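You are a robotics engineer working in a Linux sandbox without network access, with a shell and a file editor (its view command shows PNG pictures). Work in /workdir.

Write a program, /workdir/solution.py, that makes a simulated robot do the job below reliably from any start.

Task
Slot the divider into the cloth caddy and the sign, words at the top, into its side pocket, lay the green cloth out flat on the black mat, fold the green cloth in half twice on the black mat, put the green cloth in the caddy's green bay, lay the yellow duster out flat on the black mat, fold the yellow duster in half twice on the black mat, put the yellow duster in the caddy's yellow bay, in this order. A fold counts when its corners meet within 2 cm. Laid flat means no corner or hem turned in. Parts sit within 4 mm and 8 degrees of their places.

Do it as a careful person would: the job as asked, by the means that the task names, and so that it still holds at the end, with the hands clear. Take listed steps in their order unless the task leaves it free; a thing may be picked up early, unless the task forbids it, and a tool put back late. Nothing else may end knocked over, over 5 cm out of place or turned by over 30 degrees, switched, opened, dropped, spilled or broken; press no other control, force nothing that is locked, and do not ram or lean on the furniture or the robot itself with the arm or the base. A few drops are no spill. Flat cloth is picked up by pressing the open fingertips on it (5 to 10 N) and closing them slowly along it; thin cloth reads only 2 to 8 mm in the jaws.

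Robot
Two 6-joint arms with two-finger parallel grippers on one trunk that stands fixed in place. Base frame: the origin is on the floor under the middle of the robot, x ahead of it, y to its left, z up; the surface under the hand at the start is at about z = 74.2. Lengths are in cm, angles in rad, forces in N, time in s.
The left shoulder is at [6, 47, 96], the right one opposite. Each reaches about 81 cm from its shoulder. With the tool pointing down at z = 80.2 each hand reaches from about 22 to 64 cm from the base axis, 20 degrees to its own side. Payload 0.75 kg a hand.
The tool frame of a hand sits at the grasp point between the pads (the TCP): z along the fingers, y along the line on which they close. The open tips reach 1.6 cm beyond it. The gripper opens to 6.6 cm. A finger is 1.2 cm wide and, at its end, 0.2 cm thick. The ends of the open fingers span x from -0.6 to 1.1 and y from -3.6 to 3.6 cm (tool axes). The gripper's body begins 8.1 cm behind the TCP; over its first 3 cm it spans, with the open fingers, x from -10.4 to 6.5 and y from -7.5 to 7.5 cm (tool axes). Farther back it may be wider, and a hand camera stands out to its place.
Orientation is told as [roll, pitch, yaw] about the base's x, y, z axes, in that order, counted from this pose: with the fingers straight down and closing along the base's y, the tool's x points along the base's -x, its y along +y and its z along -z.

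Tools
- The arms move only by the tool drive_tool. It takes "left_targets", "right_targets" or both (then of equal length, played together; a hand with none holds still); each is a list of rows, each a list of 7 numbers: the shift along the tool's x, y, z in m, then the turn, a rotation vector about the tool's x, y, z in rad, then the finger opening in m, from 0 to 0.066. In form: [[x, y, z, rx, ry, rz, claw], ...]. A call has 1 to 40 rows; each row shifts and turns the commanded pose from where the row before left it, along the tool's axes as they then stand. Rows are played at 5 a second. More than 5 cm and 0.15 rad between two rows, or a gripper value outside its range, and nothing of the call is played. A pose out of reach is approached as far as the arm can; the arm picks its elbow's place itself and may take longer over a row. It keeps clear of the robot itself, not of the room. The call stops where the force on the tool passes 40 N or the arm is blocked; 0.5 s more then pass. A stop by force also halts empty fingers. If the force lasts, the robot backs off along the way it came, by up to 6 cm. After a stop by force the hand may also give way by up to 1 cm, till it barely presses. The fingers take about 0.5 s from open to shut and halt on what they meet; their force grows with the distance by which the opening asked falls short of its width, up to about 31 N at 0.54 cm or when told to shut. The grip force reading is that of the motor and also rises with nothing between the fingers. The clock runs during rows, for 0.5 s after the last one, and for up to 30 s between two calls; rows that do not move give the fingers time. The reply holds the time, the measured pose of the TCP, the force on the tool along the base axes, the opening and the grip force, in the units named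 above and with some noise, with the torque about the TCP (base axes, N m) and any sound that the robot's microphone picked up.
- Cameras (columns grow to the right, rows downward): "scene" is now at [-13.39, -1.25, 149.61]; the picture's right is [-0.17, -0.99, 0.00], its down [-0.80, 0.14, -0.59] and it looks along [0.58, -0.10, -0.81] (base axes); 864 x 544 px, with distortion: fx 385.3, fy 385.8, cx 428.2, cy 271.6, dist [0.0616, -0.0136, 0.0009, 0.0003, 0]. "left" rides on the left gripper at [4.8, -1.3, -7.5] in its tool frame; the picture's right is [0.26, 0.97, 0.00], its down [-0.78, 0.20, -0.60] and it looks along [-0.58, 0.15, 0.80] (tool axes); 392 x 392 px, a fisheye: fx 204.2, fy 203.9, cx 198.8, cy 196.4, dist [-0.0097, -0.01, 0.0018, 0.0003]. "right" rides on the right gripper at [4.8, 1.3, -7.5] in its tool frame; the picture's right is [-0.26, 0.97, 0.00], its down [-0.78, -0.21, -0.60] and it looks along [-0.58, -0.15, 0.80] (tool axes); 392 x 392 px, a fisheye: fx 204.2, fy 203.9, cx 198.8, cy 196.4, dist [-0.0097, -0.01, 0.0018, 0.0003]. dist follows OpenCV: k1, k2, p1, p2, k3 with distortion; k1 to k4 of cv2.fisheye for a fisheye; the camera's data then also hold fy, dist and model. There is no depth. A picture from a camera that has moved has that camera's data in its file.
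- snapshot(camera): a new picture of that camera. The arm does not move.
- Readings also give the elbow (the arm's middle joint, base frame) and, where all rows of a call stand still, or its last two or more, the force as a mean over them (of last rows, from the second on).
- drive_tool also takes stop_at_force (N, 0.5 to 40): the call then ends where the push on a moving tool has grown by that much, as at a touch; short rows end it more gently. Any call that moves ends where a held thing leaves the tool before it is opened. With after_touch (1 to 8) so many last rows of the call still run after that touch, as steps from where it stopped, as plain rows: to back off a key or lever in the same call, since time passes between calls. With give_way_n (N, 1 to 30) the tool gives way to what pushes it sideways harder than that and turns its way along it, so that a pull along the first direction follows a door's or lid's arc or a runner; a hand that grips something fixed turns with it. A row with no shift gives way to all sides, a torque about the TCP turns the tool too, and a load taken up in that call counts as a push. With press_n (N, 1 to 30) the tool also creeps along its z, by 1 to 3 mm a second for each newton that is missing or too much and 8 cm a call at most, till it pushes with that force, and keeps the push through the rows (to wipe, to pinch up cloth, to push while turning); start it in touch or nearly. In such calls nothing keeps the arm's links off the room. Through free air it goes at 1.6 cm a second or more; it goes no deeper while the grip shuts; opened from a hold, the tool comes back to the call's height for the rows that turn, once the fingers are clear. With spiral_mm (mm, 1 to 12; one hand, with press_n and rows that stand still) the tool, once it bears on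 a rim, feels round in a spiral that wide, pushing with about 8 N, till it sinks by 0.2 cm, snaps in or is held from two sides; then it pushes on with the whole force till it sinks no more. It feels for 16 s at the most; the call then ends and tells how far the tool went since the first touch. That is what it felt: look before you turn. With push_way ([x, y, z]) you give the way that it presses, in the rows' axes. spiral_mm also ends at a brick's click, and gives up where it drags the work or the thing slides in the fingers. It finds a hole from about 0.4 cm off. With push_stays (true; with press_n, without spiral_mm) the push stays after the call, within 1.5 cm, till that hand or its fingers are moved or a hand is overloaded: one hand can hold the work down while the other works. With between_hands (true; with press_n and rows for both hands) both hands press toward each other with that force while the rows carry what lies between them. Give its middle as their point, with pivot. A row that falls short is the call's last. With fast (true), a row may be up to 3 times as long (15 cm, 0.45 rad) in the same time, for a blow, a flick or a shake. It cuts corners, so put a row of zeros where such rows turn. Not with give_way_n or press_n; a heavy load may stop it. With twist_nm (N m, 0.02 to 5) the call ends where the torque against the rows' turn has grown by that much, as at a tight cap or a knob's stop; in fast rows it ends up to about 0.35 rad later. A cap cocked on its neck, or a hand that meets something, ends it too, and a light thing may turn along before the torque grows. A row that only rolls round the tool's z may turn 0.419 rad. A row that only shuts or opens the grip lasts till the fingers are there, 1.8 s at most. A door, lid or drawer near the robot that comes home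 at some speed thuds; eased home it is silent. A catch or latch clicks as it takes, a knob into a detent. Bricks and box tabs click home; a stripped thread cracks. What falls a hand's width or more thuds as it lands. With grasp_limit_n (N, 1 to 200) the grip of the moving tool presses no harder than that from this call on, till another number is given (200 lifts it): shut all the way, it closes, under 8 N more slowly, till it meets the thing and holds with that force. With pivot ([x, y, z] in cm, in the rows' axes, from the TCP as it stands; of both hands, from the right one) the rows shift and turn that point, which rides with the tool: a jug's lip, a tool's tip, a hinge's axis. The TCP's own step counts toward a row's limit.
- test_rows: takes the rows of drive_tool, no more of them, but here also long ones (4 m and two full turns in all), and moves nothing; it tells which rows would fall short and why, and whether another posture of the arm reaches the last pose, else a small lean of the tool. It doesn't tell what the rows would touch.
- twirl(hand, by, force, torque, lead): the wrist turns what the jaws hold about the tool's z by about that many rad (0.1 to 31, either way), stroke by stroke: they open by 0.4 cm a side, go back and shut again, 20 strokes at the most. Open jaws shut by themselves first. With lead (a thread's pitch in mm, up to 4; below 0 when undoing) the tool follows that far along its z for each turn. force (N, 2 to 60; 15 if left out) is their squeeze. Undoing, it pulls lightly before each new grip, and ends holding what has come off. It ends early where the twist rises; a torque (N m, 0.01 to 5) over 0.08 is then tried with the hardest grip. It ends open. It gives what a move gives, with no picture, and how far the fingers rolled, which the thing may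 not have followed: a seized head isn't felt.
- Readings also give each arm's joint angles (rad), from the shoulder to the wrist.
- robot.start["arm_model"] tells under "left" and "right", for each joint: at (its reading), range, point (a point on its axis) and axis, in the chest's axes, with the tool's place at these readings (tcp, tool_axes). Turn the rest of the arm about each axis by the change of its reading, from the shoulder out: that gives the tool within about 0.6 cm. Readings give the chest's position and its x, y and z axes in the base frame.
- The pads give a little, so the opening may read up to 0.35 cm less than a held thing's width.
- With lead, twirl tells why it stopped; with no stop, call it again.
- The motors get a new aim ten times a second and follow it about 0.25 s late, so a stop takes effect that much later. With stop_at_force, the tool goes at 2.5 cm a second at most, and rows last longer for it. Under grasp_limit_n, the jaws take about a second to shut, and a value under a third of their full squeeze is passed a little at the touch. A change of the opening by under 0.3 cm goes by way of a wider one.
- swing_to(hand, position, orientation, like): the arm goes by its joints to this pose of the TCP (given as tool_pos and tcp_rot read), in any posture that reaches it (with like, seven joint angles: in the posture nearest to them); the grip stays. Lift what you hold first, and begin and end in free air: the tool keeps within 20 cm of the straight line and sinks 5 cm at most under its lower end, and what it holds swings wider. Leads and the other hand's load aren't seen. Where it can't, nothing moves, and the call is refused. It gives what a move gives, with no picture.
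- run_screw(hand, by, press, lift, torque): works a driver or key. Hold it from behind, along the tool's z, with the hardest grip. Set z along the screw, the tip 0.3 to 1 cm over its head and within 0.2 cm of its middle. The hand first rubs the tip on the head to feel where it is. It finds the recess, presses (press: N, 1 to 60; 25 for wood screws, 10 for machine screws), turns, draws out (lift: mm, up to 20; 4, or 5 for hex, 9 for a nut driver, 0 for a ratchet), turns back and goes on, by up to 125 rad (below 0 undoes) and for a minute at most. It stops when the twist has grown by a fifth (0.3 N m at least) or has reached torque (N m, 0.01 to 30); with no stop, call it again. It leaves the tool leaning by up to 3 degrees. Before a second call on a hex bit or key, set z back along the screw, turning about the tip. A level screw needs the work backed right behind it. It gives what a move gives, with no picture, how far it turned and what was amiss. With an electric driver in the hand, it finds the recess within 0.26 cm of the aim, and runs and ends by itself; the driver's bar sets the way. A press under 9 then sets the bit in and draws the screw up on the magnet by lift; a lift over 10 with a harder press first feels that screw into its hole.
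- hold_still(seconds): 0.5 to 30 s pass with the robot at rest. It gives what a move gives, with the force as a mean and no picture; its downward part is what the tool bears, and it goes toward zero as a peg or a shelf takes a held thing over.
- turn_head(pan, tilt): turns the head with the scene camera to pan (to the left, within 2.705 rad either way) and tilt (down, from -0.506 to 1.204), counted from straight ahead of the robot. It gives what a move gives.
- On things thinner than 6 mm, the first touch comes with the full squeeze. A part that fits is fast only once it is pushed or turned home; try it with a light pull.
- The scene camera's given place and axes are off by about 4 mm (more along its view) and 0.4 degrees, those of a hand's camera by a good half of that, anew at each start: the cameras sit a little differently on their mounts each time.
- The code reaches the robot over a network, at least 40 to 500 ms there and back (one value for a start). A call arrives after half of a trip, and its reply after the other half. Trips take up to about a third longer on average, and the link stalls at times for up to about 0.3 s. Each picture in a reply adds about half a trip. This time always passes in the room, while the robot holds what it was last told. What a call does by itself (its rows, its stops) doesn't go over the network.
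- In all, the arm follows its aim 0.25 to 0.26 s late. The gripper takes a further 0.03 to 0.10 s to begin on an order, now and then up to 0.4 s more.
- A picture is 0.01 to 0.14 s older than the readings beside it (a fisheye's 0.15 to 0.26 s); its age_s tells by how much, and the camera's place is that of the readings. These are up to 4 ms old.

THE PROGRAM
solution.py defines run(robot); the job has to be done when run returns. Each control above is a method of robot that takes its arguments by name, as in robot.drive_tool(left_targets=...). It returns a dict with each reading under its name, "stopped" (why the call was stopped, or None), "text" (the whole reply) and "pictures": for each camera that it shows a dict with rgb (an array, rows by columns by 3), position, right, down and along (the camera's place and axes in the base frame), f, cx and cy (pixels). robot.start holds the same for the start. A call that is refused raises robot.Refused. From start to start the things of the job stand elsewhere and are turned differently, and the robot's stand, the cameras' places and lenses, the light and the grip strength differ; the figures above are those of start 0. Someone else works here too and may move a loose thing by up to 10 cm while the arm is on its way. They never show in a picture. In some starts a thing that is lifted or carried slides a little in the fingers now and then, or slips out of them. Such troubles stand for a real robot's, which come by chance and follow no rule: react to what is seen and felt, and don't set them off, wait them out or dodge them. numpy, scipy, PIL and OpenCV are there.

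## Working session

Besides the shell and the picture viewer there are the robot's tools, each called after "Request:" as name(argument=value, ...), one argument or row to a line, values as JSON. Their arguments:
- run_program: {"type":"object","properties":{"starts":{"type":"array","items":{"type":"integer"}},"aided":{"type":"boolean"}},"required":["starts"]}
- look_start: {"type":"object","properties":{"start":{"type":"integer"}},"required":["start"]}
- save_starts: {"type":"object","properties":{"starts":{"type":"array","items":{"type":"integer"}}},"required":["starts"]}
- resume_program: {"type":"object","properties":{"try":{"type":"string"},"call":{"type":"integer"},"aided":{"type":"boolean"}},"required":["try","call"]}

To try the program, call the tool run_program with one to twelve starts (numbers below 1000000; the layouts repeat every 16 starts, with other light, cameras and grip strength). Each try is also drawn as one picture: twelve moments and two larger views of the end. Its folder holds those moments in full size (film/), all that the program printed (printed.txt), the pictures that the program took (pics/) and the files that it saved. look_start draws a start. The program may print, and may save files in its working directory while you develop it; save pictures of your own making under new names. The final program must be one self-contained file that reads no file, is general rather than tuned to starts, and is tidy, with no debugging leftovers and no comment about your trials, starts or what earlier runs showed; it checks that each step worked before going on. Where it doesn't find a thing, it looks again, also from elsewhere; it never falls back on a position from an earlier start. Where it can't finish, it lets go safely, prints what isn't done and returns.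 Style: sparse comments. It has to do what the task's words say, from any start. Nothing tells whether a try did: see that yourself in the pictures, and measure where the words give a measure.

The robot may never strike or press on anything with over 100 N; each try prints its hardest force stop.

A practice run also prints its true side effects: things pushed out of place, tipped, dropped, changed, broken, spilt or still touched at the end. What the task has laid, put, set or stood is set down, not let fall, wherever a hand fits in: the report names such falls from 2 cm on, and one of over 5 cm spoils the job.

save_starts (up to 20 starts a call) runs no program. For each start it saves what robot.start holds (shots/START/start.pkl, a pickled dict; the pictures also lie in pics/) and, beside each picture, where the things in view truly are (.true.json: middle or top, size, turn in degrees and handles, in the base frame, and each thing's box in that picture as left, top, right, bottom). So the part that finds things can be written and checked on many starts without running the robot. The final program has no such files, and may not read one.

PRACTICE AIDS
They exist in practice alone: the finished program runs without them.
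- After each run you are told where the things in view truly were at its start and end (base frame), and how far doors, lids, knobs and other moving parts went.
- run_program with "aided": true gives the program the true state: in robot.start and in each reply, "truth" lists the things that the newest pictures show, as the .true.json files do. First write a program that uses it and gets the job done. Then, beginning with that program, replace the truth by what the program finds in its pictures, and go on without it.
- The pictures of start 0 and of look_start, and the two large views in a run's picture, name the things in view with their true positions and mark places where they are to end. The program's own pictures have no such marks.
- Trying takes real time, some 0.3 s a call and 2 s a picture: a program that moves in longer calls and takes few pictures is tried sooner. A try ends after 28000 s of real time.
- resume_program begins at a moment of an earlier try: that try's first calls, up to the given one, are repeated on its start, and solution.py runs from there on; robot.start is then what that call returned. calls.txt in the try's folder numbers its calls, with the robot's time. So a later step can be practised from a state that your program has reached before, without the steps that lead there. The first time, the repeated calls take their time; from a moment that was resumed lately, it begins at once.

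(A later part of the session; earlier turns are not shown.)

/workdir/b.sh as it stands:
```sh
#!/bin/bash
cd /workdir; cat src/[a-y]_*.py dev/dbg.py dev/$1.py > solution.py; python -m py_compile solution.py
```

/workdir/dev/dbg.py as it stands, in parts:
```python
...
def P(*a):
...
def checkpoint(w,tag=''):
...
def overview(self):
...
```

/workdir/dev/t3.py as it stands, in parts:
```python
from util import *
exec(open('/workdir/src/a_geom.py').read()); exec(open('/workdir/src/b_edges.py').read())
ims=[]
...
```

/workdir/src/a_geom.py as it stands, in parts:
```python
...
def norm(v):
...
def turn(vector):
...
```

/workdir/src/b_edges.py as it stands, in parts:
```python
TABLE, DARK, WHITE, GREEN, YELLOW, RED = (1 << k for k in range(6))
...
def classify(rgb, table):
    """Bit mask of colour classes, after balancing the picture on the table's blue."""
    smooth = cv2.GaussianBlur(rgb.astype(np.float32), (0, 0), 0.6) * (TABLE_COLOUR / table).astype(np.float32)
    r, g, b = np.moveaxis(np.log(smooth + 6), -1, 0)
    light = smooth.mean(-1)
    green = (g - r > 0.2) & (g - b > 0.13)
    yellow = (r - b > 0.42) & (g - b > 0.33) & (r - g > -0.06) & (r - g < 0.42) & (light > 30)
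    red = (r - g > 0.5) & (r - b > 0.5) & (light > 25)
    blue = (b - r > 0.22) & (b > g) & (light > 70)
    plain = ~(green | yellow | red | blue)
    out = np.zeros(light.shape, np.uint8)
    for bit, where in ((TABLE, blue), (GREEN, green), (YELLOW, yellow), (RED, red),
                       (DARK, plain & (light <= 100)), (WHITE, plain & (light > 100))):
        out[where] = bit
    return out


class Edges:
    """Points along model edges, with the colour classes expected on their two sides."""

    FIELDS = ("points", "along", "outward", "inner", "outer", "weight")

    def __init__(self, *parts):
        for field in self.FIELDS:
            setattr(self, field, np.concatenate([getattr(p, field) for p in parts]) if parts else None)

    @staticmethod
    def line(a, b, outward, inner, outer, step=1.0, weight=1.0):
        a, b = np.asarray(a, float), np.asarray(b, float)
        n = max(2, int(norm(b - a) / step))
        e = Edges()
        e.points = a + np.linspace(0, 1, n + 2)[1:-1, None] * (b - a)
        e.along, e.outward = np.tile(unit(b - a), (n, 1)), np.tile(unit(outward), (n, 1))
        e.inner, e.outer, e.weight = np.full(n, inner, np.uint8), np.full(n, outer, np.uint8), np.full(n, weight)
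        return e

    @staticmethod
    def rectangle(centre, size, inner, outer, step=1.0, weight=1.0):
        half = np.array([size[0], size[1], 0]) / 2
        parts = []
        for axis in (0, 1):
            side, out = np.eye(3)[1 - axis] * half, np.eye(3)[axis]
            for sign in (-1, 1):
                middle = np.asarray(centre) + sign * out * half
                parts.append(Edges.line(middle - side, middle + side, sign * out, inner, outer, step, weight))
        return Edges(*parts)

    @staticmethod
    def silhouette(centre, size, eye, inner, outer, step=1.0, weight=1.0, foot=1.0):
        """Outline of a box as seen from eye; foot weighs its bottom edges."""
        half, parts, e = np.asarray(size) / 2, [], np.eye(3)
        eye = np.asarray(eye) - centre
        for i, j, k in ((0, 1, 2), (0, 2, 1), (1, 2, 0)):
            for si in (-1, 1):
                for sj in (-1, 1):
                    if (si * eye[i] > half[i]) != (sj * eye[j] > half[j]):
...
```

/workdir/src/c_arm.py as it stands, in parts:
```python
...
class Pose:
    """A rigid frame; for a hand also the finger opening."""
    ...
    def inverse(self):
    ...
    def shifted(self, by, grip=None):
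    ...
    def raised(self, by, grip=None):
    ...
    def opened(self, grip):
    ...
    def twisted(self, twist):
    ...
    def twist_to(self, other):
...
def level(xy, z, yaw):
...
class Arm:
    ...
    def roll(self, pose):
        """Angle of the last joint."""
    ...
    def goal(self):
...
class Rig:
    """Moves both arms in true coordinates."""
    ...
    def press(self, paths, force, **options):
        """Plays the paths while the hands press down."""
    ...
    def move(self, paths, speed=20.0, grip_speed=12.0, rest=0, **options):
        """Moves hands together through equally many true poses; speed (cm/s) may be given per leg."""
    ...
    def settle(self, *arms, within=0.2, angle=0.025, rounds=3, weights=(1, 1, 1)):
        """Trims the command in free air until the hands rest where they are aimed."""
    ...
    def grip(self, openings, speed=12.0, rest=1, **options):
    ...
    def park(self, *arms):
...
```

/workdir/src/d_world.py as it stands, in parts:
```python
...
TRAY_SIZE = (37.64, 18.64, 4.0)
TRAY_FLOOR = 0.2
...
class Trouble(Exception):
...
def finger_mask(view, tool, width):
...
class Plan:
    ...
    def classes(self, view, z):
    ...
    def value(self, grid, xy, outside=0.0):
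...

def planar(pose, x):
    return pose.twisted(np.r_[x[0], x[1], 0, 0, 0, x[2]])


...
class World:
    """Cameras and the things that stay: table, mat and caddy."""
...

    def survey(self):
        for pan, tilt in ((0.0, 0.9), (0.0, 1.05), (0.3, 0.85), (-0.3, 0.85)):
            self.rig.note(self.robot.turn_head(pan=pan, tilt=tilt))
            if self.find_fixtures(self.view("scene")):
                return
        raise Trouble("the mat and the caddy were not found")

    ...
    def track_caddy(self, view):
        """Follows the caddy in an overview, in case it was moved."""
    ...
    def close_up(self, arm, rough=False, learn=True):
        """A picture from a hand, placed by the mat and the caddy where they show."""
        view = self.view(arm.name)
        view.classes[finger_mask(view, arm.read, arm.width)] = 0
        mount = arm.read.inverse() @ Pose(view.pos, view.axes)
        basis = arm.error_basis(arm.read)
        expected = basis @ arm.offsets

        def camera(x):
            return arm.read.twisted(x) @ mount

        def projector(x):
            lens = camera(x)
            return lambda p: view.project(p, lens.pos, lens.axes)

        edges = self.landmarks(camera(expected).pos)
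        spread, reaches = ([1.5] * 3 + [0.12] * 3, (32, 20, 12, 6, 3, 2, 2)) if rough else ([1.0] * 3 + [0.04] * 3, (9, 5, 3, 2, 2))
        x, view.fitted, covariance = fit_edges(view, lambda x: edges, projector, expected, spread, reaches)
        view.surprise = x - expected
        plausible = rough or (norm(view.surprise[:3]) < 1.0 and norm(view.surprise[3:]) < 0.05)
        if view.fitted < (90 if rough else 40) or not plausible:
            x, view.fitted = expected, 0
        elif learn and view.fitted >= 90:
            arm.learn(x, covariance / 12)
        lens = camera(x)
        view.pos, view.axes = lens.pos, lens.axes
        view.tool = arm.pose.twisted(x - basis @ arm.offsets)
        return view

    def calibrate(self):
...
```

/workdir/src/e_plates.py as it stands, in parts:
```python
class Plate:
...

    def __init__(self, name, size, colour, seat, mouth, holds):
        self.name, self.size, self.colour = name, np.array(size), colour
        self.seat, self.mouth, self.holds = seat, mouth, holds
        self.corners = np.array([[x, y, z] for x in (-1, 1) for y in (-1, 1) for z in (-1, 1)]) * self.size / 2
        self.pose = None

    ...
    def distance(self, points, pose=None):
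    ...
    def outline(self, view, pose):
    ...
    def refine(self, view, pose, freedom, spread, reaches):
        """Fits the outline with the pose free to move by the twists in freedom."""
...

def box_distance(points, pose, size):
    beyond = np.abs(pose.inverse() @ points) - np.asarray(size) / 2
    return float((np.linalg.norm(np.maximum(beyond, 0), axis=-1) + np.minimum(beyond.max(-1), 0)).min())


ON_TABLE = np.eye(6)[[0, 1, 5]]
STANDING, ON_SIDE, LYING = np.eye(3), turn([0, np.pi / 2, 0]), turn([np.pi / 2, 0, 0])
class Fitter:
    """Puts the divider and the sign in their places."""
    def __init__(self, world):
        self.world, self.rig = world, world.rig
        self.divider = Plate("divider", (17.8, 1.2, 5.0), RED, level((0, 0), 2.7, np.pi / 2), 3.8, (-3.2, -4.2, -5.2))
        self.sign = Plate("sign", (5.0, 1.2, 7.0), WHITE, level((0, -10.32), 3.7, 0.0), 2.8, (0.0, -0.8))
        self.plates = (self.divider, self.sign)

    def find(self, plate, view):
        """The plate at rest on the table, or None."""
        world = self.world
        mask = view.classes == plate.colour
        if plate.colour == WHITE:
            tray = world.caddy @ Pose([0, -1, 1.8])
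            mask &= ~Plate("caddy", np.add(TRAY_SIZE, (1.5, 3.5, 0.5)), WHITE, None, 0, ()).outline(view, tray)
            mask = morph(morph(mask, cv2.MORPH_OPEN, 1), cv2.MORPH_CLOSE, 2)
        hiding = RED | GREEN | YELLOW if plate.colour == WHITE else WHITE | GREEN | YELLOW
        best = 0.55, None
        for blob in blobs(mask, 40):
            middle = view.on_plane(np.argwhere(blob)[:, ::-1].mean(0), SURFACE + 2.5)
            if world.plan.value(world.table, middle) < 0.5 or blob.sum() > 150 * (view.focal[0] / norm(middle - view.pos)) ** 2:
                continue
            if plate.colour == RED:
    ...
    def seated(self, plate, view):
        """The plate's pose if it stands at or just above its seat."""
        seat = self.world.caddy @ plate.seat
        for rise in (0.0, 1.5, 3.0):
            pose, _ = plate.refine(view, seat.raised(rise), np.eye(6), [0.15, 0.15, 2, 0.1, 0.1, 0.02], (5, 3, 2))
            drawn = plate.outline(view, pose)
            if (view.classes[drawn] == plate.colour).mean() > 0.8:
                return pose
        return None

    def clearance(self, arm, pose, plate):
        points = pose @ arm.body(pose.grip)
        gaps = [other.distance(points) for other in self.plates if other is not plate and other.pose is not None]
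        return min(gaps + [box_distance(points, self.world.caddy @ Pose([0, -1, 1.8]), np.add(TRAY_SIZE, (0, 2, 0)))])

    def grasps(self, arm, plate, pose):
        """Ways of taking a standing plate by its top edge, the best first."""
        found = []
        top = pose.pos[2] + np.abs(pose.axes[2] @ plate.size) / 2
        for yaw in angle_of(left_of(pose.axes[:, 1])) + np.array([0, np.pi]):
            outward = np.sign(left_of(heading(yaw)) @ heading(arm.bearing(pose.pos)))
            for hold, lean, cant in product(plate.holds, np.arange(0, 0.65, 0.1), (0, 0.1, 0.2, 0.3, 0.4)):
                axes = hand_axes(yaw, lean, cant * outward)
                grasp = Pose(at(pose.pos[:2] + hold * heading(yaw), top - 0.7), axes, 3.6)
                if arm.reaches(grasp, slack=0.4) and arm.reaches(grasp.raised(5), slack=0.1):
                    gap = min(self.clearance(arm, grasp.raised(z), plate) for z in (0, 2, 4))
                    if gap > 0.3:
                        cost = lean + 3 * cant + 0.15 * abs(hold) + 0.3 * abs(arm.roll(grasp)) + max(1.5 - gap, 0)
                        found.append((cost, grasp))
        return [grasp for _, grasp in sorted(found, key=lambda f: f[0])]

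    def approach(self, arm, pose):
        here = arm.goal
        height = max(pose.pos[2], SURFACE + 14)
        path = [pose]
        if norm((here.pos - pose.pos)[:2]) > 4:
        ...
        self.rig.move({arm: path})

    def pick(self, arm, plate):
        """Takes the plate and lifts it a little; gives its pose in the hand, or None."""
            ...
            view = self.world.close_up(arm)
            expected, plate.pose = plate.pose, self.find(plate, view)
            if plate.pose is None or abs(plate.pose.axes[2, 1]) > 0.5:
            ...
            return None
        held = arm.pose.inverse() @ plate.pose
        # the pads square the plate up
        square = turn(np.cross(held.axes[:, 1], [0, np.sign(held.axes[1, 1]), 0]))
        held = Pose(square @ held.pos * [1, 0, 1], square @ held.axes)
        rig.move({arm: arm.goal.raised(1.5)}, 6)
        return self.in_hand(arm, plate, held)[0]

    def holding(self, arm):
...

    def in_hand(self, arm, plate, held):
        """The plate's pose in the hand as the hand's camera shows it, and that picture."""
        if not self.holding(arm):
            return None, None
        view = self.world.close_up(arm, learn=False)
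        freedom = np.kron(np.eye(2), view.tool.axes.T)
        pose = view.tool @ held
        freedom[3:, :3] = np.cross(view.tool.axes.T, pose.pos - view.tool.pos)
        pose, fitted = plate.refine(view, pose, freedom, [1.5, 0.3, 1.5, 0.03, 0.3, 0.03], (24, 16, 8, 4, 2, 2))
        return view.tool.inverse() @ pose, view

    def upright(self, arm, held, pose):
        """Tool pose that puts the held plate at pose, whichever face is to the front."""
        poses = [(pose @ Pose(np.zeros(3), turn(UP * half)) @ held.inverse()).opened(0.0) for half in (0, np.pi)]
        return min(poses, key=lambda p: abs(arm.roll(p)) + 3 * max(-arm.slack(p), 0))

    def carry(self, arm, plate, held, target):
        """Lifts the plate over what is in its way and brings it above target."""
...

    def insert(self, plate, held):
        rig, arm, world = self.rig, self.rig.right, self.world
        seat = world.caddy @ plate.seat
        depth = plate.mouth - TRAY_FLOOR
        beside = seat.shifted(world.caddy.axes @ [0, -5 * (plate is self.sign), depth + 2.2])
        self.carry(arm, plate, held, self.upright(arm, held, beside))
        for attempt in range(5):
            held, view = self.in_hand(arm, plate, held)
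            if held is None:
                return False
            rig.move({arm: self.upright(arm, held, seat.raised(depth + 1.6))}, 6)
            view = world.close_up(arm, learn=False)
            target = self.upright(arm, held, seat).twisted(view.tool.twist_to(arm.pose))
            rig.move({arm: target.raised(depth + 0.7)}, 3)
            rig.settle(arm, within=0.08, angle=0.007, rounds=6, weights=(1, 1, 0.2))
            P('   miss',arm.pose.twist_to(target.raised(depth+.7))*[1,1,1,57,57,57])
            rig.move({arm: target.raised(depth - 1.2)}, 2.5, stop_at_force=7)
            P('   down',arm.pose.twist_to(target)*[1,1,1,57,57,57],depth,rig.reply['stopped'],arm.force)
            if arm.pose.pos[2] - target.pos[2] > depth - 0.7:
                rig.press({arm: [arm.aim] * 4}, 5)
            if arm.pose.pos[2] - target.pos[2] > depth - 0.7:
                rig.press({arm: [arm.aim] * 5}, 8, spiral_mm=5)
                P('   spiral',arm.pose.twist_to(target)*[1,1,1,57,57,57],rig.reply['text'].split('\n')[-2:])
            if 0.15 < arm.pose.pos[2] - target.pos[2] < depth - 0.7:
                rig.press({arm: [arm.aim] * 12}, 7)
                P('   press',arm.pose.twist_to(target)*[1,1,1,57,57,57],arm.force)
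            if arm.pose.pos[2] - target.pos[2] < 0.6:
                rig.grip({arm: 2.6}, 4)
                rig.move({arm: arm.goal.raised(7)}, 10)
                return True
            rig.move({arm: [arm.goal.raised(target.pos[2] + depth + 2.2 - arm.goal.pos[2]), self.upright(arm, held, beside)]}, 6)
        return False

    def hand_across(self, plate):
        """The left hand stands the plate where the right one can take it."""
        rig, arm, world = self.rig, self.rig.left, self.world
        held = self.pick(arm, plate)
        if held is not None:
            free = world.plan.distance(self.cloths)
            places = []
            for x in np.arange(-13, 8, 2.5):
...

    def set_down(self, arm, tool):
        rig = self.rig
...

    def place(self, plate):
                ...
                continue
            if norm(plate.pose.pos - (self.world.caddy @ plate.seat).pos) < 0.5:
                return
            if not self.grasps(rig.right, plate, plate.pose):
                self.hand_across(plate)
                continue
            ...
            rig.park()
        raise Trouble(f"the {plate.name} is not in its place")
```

View /workdir/v/a.png

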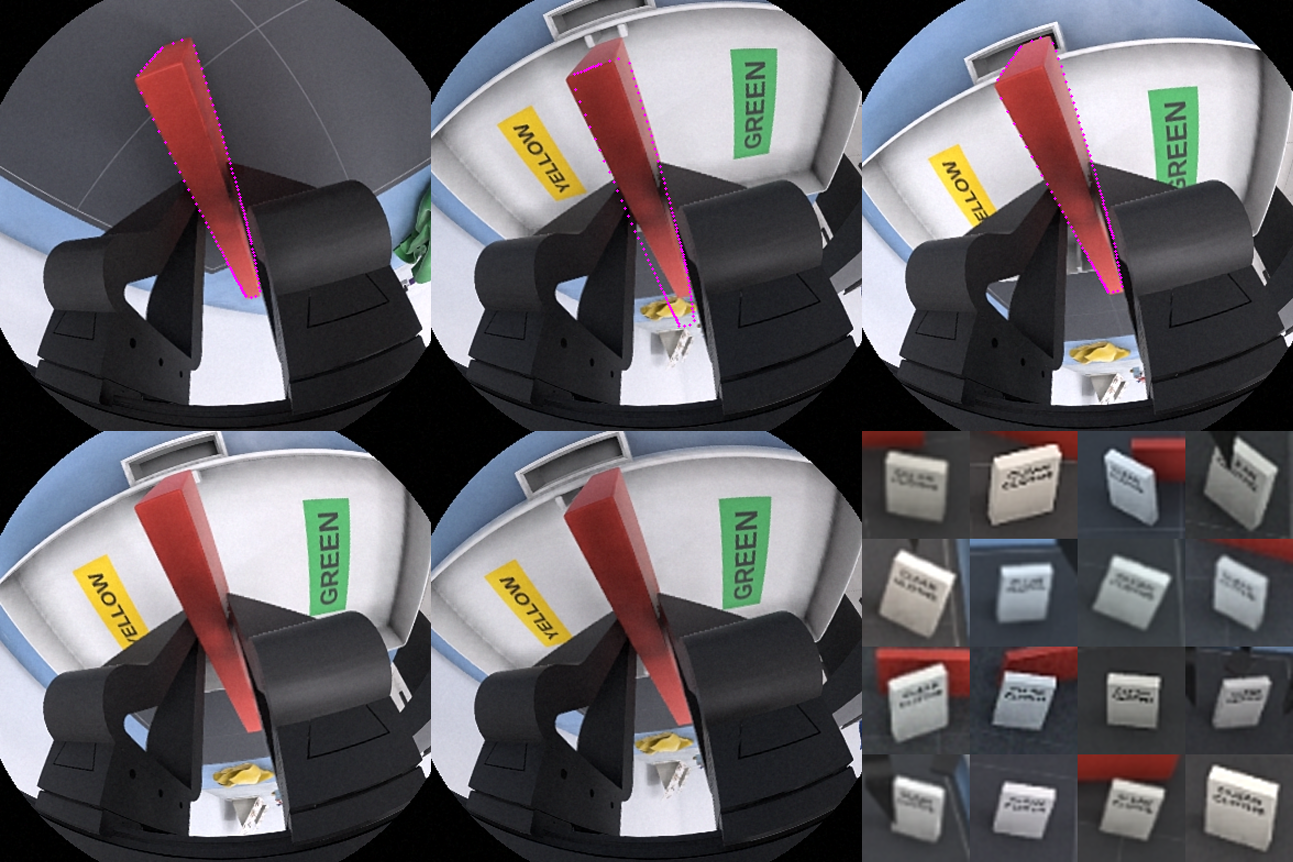

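```bash
cd /workdir; python - <<'E'
import re
def sub(f,a,b):
    s=open(f).read(); assert s.count(a)==1,(f,a,s.count(a)); open(f,'w').write(s.replace(a,b))
sub('src/b_edges.py',"    red = (r - g > 0.5) & (r - b > 0.5) & (light > 25)\n",
"    red = (np.minimum(r - g, r - b) > np.where(light > 105, 0.24, 0.5)) & (light > 25) & ~yellow\n")
sub('src/d_world.py',"        view.classes[finger_mask(view, arm.read, arm.width)] = 0\n",
"        view.unmasked = view.classes.copy()\n        view.classes[finger_mask(view, arm.read, arm.width)] = 0\n")
s=open('src/e_plates.py').read()
bd=s[s.index('def box_distance'):s.index('ON_TABLE =')]
s=s.replace(bd,''); open('src/e_plates.py','w').write(s)
sub('src/d_world.py',"def planar(pose, x):",bd+"def planar(pose, x):")
sub('src/d_world.py',"    def survey(self):\n",'''    def caddy_gap(self, points):
        """Clearance of points from the caddy's walls and its pocket."""
        x, y, z = TRAY_SIZE
        walls = [((0, k * (y / 2 - 0.3)), (x, 0.6, z)) for k in (-1, 1)] + [((k * (x / 2 - 0.3), 0), (0.6, y, z)) for k in (-1, 1)]
        return min(box_distance(points, self.caddy @ level(xy, 1.8, 0.0), size) for xy, size in walls + [((0, -10.3), (6, 2, 2))])

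    def survey(self):
''')
f='src/e_plates.py'
sub(f,"def __init__(self, name, size, colour, seat, mouth, holds):","def __init__(self, name, size, colour, seat, mouth, holds, bite):")
sub(f,"self.seat, self.mouth, self.holds = seat, mouth, holds","self.seat, self.mouth, self.holds, self.bite = seat, mouth, holds, bite")
sub(f,"3.8, (-3.2, -4.2, -5.2))","3.8, (-3.2, -4.2, -5.2), 0.7)")
sub(f,"2.8, (0.0, -0.8))","2.8, (0.0, -0.8), 0.2)")
sub(f,"WHITE, None, 0, ()).outline","WHITE, None, 0, (), 0).outline")
sub(f,'''            drawn = plate.outline(view, pose)
            if (view.classes[drawn] == plate.colour).mean() > 0.8:
                return pose
''','''            drawn = view.classes[plate.outline(view, pose)]
            drawn = drawn[drawn > 0]
            if len(drawn) > 40 and pose.pos[2] > seat.pos[2] - 0.6 and (drawn == TABLE).mean() < 0.12 and (
                    drawn == plate.colour).mean() > (0.5 if plate is self.sign else 0.75):
                return pose
''')
sub(f,"        return min(gaps + [box_distance(points, self.world.caddy @ Pose([0, -1, 1.8]), np.add(TRAY_SIZE, (0, 2, 0)))])",
"        return min(gaps + [self.world.caddy_gap(points)])")
sub(f,"top - 0.7), axes, 3.6)","top - plate.bite), axes, 3.6)")
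sub(f,'''                    if gap > 0.3:
''','''                    if gap > 0.3 and (arm is self.rig.left or self.seat_for(plate, self.gripped(grasp, pose))):
''')
sub(f,'''    def approach(self, arm, pose):''','''    @staticmethod
    def gripped(tool, pose):
        """The plate's pose in the hand once the pads have squared it up."""
        held = tool.inverse() @ pose
        square = turn(np.cross(held.axes[:, 1], [0, np.sign(held.axes[1, 1]), 0]))
        return Pose(square @ held.pos * [1, 0, 1], square @ held.axes)

    @staticmethod
    def faced(arm, held, pose, rise):
        """Pose, or pose with the other face to the front, if the hand can lower the plate there; else None."""
        options = []
        for half in (0, np.pi):
            turned = pose @ level((0, 0), 0.0, half)
            tool = turned @ held.inverse()
            if arm.reaches(tool, tool.raised(rise), slack=0.5):
                options.append((abs(arm.roll(tool)), turned))
        return min(options, key=lambda o: o[0])[1] if options else None

    def seat_for(self, plate, held):
        return self.faced(self.rig.right, held, self.world.caddy @ plate.seat, plate.mouth + 3)

    def approach(self, arm, pose):''')
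sub(f,"expected, plate.pose = plate.pose, self.find(plate, view)","expected, plate.pose = plate.pose, self.seated(plate, view) or self.find(plate, view)")
sub(f,'''        held = arm.pose.inverse() @ plate.pose
        # the pads square the plate up
        square = turn(np.cross(held.axes[:, 1], [0, np.sign(held.axes[1, 1]), 0]))
        held = Pose(square @ held.pos * [1, 0, 1], square @ held.axes)
''','''        held = self.gripped(arm.pose, plate.pose)
''')
s=open(f).read()
a,b=s.index("    def in_hand("),s.index("    def carry(")
s=s[:a]+'''    def in_hand(self, arm, plate, held):
        """The plate's pose in the hand as the hand's camera shows it, and that picture."""
        if not self.holding(arm):
            return None, None
        view = self.world.close_up(arm, learn=False)
        if plate.colour == RED:
            view.classes = view.unmasked
        freedom = np.kron(np.eye(2), view.tool.axes.T)
        pose = view.tool @ held
        freedom[3:, :3] = np.cross(view.tool.axes.T, pose.pos - view.tool.pos)
        fits = [plate.refine(view, pose, freedom, [1.5, 0.3, 1.5, 0.03, 0.3, 0.03], reaches)
                for reaches in ((6, 3, 2, 2), (24, 16, 8, 4, 2, 2))]
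        pose = fits[int(fits[1][1] > fits[0][1] + 3)][0]
        return view.tool.inverse() @ pose, view

'''+s[b:]
a,b=s.index("    def insert("),s.index("    def set_down(")
s=s[:a]+'''    def insert(self, plate, held):
        """Gives the plate's pose in the hand if it is still there."""
        rig, arm, world = self.rig, self.rig.right, self.world
        seat, depth = self.seat_for(plate, held), plate.mouth - TRAY_FLOOR
        if seat is None:
            return held
        beside = seat.shifted(world.caddy.axes @ [0, -5 * (plate is self.sign), depth + 2.2])
        self.carry(arm, plate, held, holding_at(beside, held))
        for _ in range(4):
            held, view = self.in_hand(arm, plate, held)
            if held is None or not arm.reaches(*(holding_at(seat.raised(z), held) for z in (0, depth + 1.6))):
                return held
            rig.move({arm: holding_at(seat.raised(depth + 1.6), held)}, 6)
            view = world.close_up(arm, learn=False)
            target = holding_at(seat, held).twisted(view.tool.twist_to(arm.pose))
            rig.move({arm: target.raised(depth + 0.7)}, 3)
            rig.settle(arm, within=0.08, angle=0.007, rounds=6, weights=(1, 1, 0.2))
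            if not self.holding(arm):
                return None
            P('   miss',arm.pose.twist_to(target.raised(depth+.7))*[1,1,1,57,57,57])
            rig.move({arm: target.raised(depth - 1.2)}, 2.5, stop_at_force=7)
            P('   down',arm.pose.twist_to(target)*[1,1,1,57,57,57],depth,rig.reply['stopped'],arm.force)
            if arm.pose.pos[2] - target.pos[2] > depth - 0.7:
                rig.press({arm: [arm.aim] * 4}, 5)
            if 0.15 < arm.pose.pos[2] - target.pos[2] < depth - 0.7:
                rig.press({arm: [arm.aim] * 12}, 7)
                P('   press',arm.pose.twist_to(target)*[1,1,1,57,57,57],arm.force)
            if arm.pose.pos[2] - target.pos[2] < 0.6:
                rig.grip({arm: 2.6}, 4)
                rig.move({arm: arm.goal.raised(7)}, 10)
                return None
            rig.move({arm: [arm.goal.raised(target.pos[2] + depth + 2.2 - arm.goal.pos[2]), holding_at(beside, held)]}, 6)
        return self.in_hand(arm, plate, held)[0]

    def stand_on_mat(self, arm, plate, held):
        """Stands the plate where the right hand can take it."""
        rig, world = self.rig, self.world
        free, places = world.plan.distance(self.cloths), []
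        for x, y, yaw in product(np.arange(-13, 8, 2.5), np.arange(-9, 10, 3.0), np.radians([70, 90, 110])):
            place = self.faced(arm, held, world.mat @ level((x, y), plate.size[2] / 2, yaw), 6)
            if place is not None:
                line = place @ np.outer(np.linspace(-0.5, 0.5, 9), [plate.size[0], 0, 0])
                gaps = [p.distance(line) for p in self.plates if p is not plate and p.pose is not None]
                gap = min(gaps + [world.plan.value(free, line).min(),
                                  2 * self.clearance(arm, holding_at(place, held).opened(3.6), plate)])
                if gap > 2:
                    places.append((norm(place.pos - rig.right.shoulder) + 2 * max(6 - gap, 0), place))
        places = [place for _, place in sorted(places, key=lambda p: p[0])]
        place = next((p for p in places if self.grasps(rig.right, plate, p)), places[0] if places else plate.pose)
        self.carry(arm, plate, held, holding_at(place.raised(2), held))
        held = self.in_hand(arm, plate, held)[0]
        if held is not None:
            self.set_down(arm, holding_at(place, held))

'''+s[b:]
a=s.index("            if not self.grasps(rig.right, plate, plate.pose):\n                self.hand_across")
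b=s.index("        raise Trouble(f\"the {plate.name}")
s=s[:a]+'''            arm = rig.right if self.grasps(rig.right, plate, plate.pose) else rig.left
            held = self.pick(arm, plate)
            if held is not None and arm is rig.right:
                held = self.insert(plate, held)
            if held is not None:
                self.stand_on_mat(arm, plate, held)
            rig.park()
'''+s[b:]
s=s.replace('''ON_TABLE =''','''def holding_at(pose, held):
    """Tool pose that puts a held thing at pose."""
    return (pose @ held.inverse()).opened(0.0)


ON_TABLE =''')
open(f,'w').write(s)
E
cat dev/p_plates.py; sed -n '/^for\|^exec\|^import/p' dev/t5.py | head; ./b.sh p_plates
```

```text
@guarded
def run(robot):
    rig=Rig(robot); w=World(rig); rig.park(); w.survey()
    w.calibrate()
    f=Fitter(w)
    try:
        f.place(f.divider); P('T',rig.reply['time']); f.place(f.sign)
    except Trouble as e: P('TROUBLE',e)
```

```bash
cd /workdir; python - <<'E'
f='src/e_plates.py'
s=open(f).read()
a,b=s.index("    def insert("),s.index("    def stand_on_mat(")
s=s[:a]+'''    def insert(self, plate, held):
        """Gives the plate's pose in the hand if it is still there."""
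        rig, arm, world = self.rig, self.rig.right, self.world
        seat, depth = self.seat_for(plate, held), plate.mouth - TRAY_FLOOR
        if seat is None:
            return held
        in_caddy, aside = world.caddy.inverse() @ seat, Pose([0, -5 * (plate is self.sign), depth + 2.2])
        self.carry(arm, plate, held, holding_at(world.caddy @ aside @ in_caddy, held))
        for attempt in range(4):
            before = world.caddy
            world.track_caddy(world.overview())
            if world.caddy is not before:
                P('   caddy moved',before.twist_to(world.caddy))
                rig.move({arm: holding_at(world.caddy @ aside @ in_caddy, held)}, 8)
            seat, held = world.caddy @ in_caddy, self.in_hand(arm, plate, held)[0]
            if held is None or not arm.reaches(*(holding_at(seat.raised(z), held) for z in (0, depth + 1.6))):
                return held
            rig.move({arm: holding_at(seat.raised(depth + 1.6), held)}, 6)
            view = world.close_up(arm, learn=False)
            target = holding_at(seat, held).twisted(view.tool.twist_to(arm.pose))
            rig.move({arm: target.raised(depth + 0.7)}, 3)
            rig.settle(arm, within=0.08, angle=0.007, rounds=6, weights=(1, 1, 0.2))
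            if not self.holding(arm):
                return None
            P('   miss',arm.pose.twist_to(target.raised(depth+.7))*[1,1,1,57,57,57],view.fitted)
            rig.move({arm: target.raised(depth - 1.2)}, 2.5, stop_at_force=7)
            P('   down',arm.pose.twist_to(target)*[1,1,1,57,57,57],depth,bool(rig.reply['stopped']),arm.force)
            if arm.pose.pos[2] - target.pos[2] > depth - 0.7:
                rig.press({arm: [arm.aim] * 4}, 5, **({"spiral_mm": 3} if attempt > 1 else {}))
            if 0.15 < arm.pose.pos[2] - target.pos[2] < depth - 0.7:
                rig.press({arm: [arm.aim] * 12}, 7)
                P('   press',arm.pose.twist_to(target)*[1,1,1,57,57,57],arm.force)
            held, view = self.in_hand(arm, plate, held)
            if held is None:
                return None
            P('   SEAT',(view.tool @ held).twist_to(seat)*[1,1,1,57,57,57],view.fitted)
            if self.misplaced(plate, view.tool @ held, seat) < 0.8:
                rig.grip({arm: 2.4}, 4)
                rig.move({arm: arm.goal.raised(7)}, 10)
                return None
            rise = target.pos[2] + depth + 2.2 - arm.goal.pos[2]
            rig.move({arm: [arm.goal.raised(rise), holding_at(world.caddy @ aside @ in_caddy, held)]}, 6)
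        return self.in_hand(arm, plate, held)[0]

    @staticmethod
    def misplaced(plate, pose, seat):
        """How far the worst corner of the plate stands above its place."""
        return (pose @ plate.corners)[:, 2].max() - (seat @ plate.corners)[:, 2].max()

'''+s[b:]
s=s.replace('''            if norm(plate.pose.pos - (self.world.caddy @ plate.seat).pos) < 0.5:
''','''            seat = self.world.caddy @ plate.seat
            if norm(plate.pose.pos - seat.pos) < 0.5 and self.misplaced(plate, plate.pose, seat) < 0.8:
''')
open(f,'w').write(s)
E
cat > dev/p_plates.py <<'E'
@guarded
def run(robot):
    rig=Rig(robot); w=World(rig); rig.park(); w.survey()
    w.calibrate()
    f=Fitter(w)
    try:
        f.place(f.divider); P('T',rig.reply['time']); f.place(f.sign); P('T',rig.reply['time'])
    except Trouble as e: P('TROUBLE',e)
    checkpoint(w,'plates')
E
./b.sh p_plates
```

```text
(no output)
```

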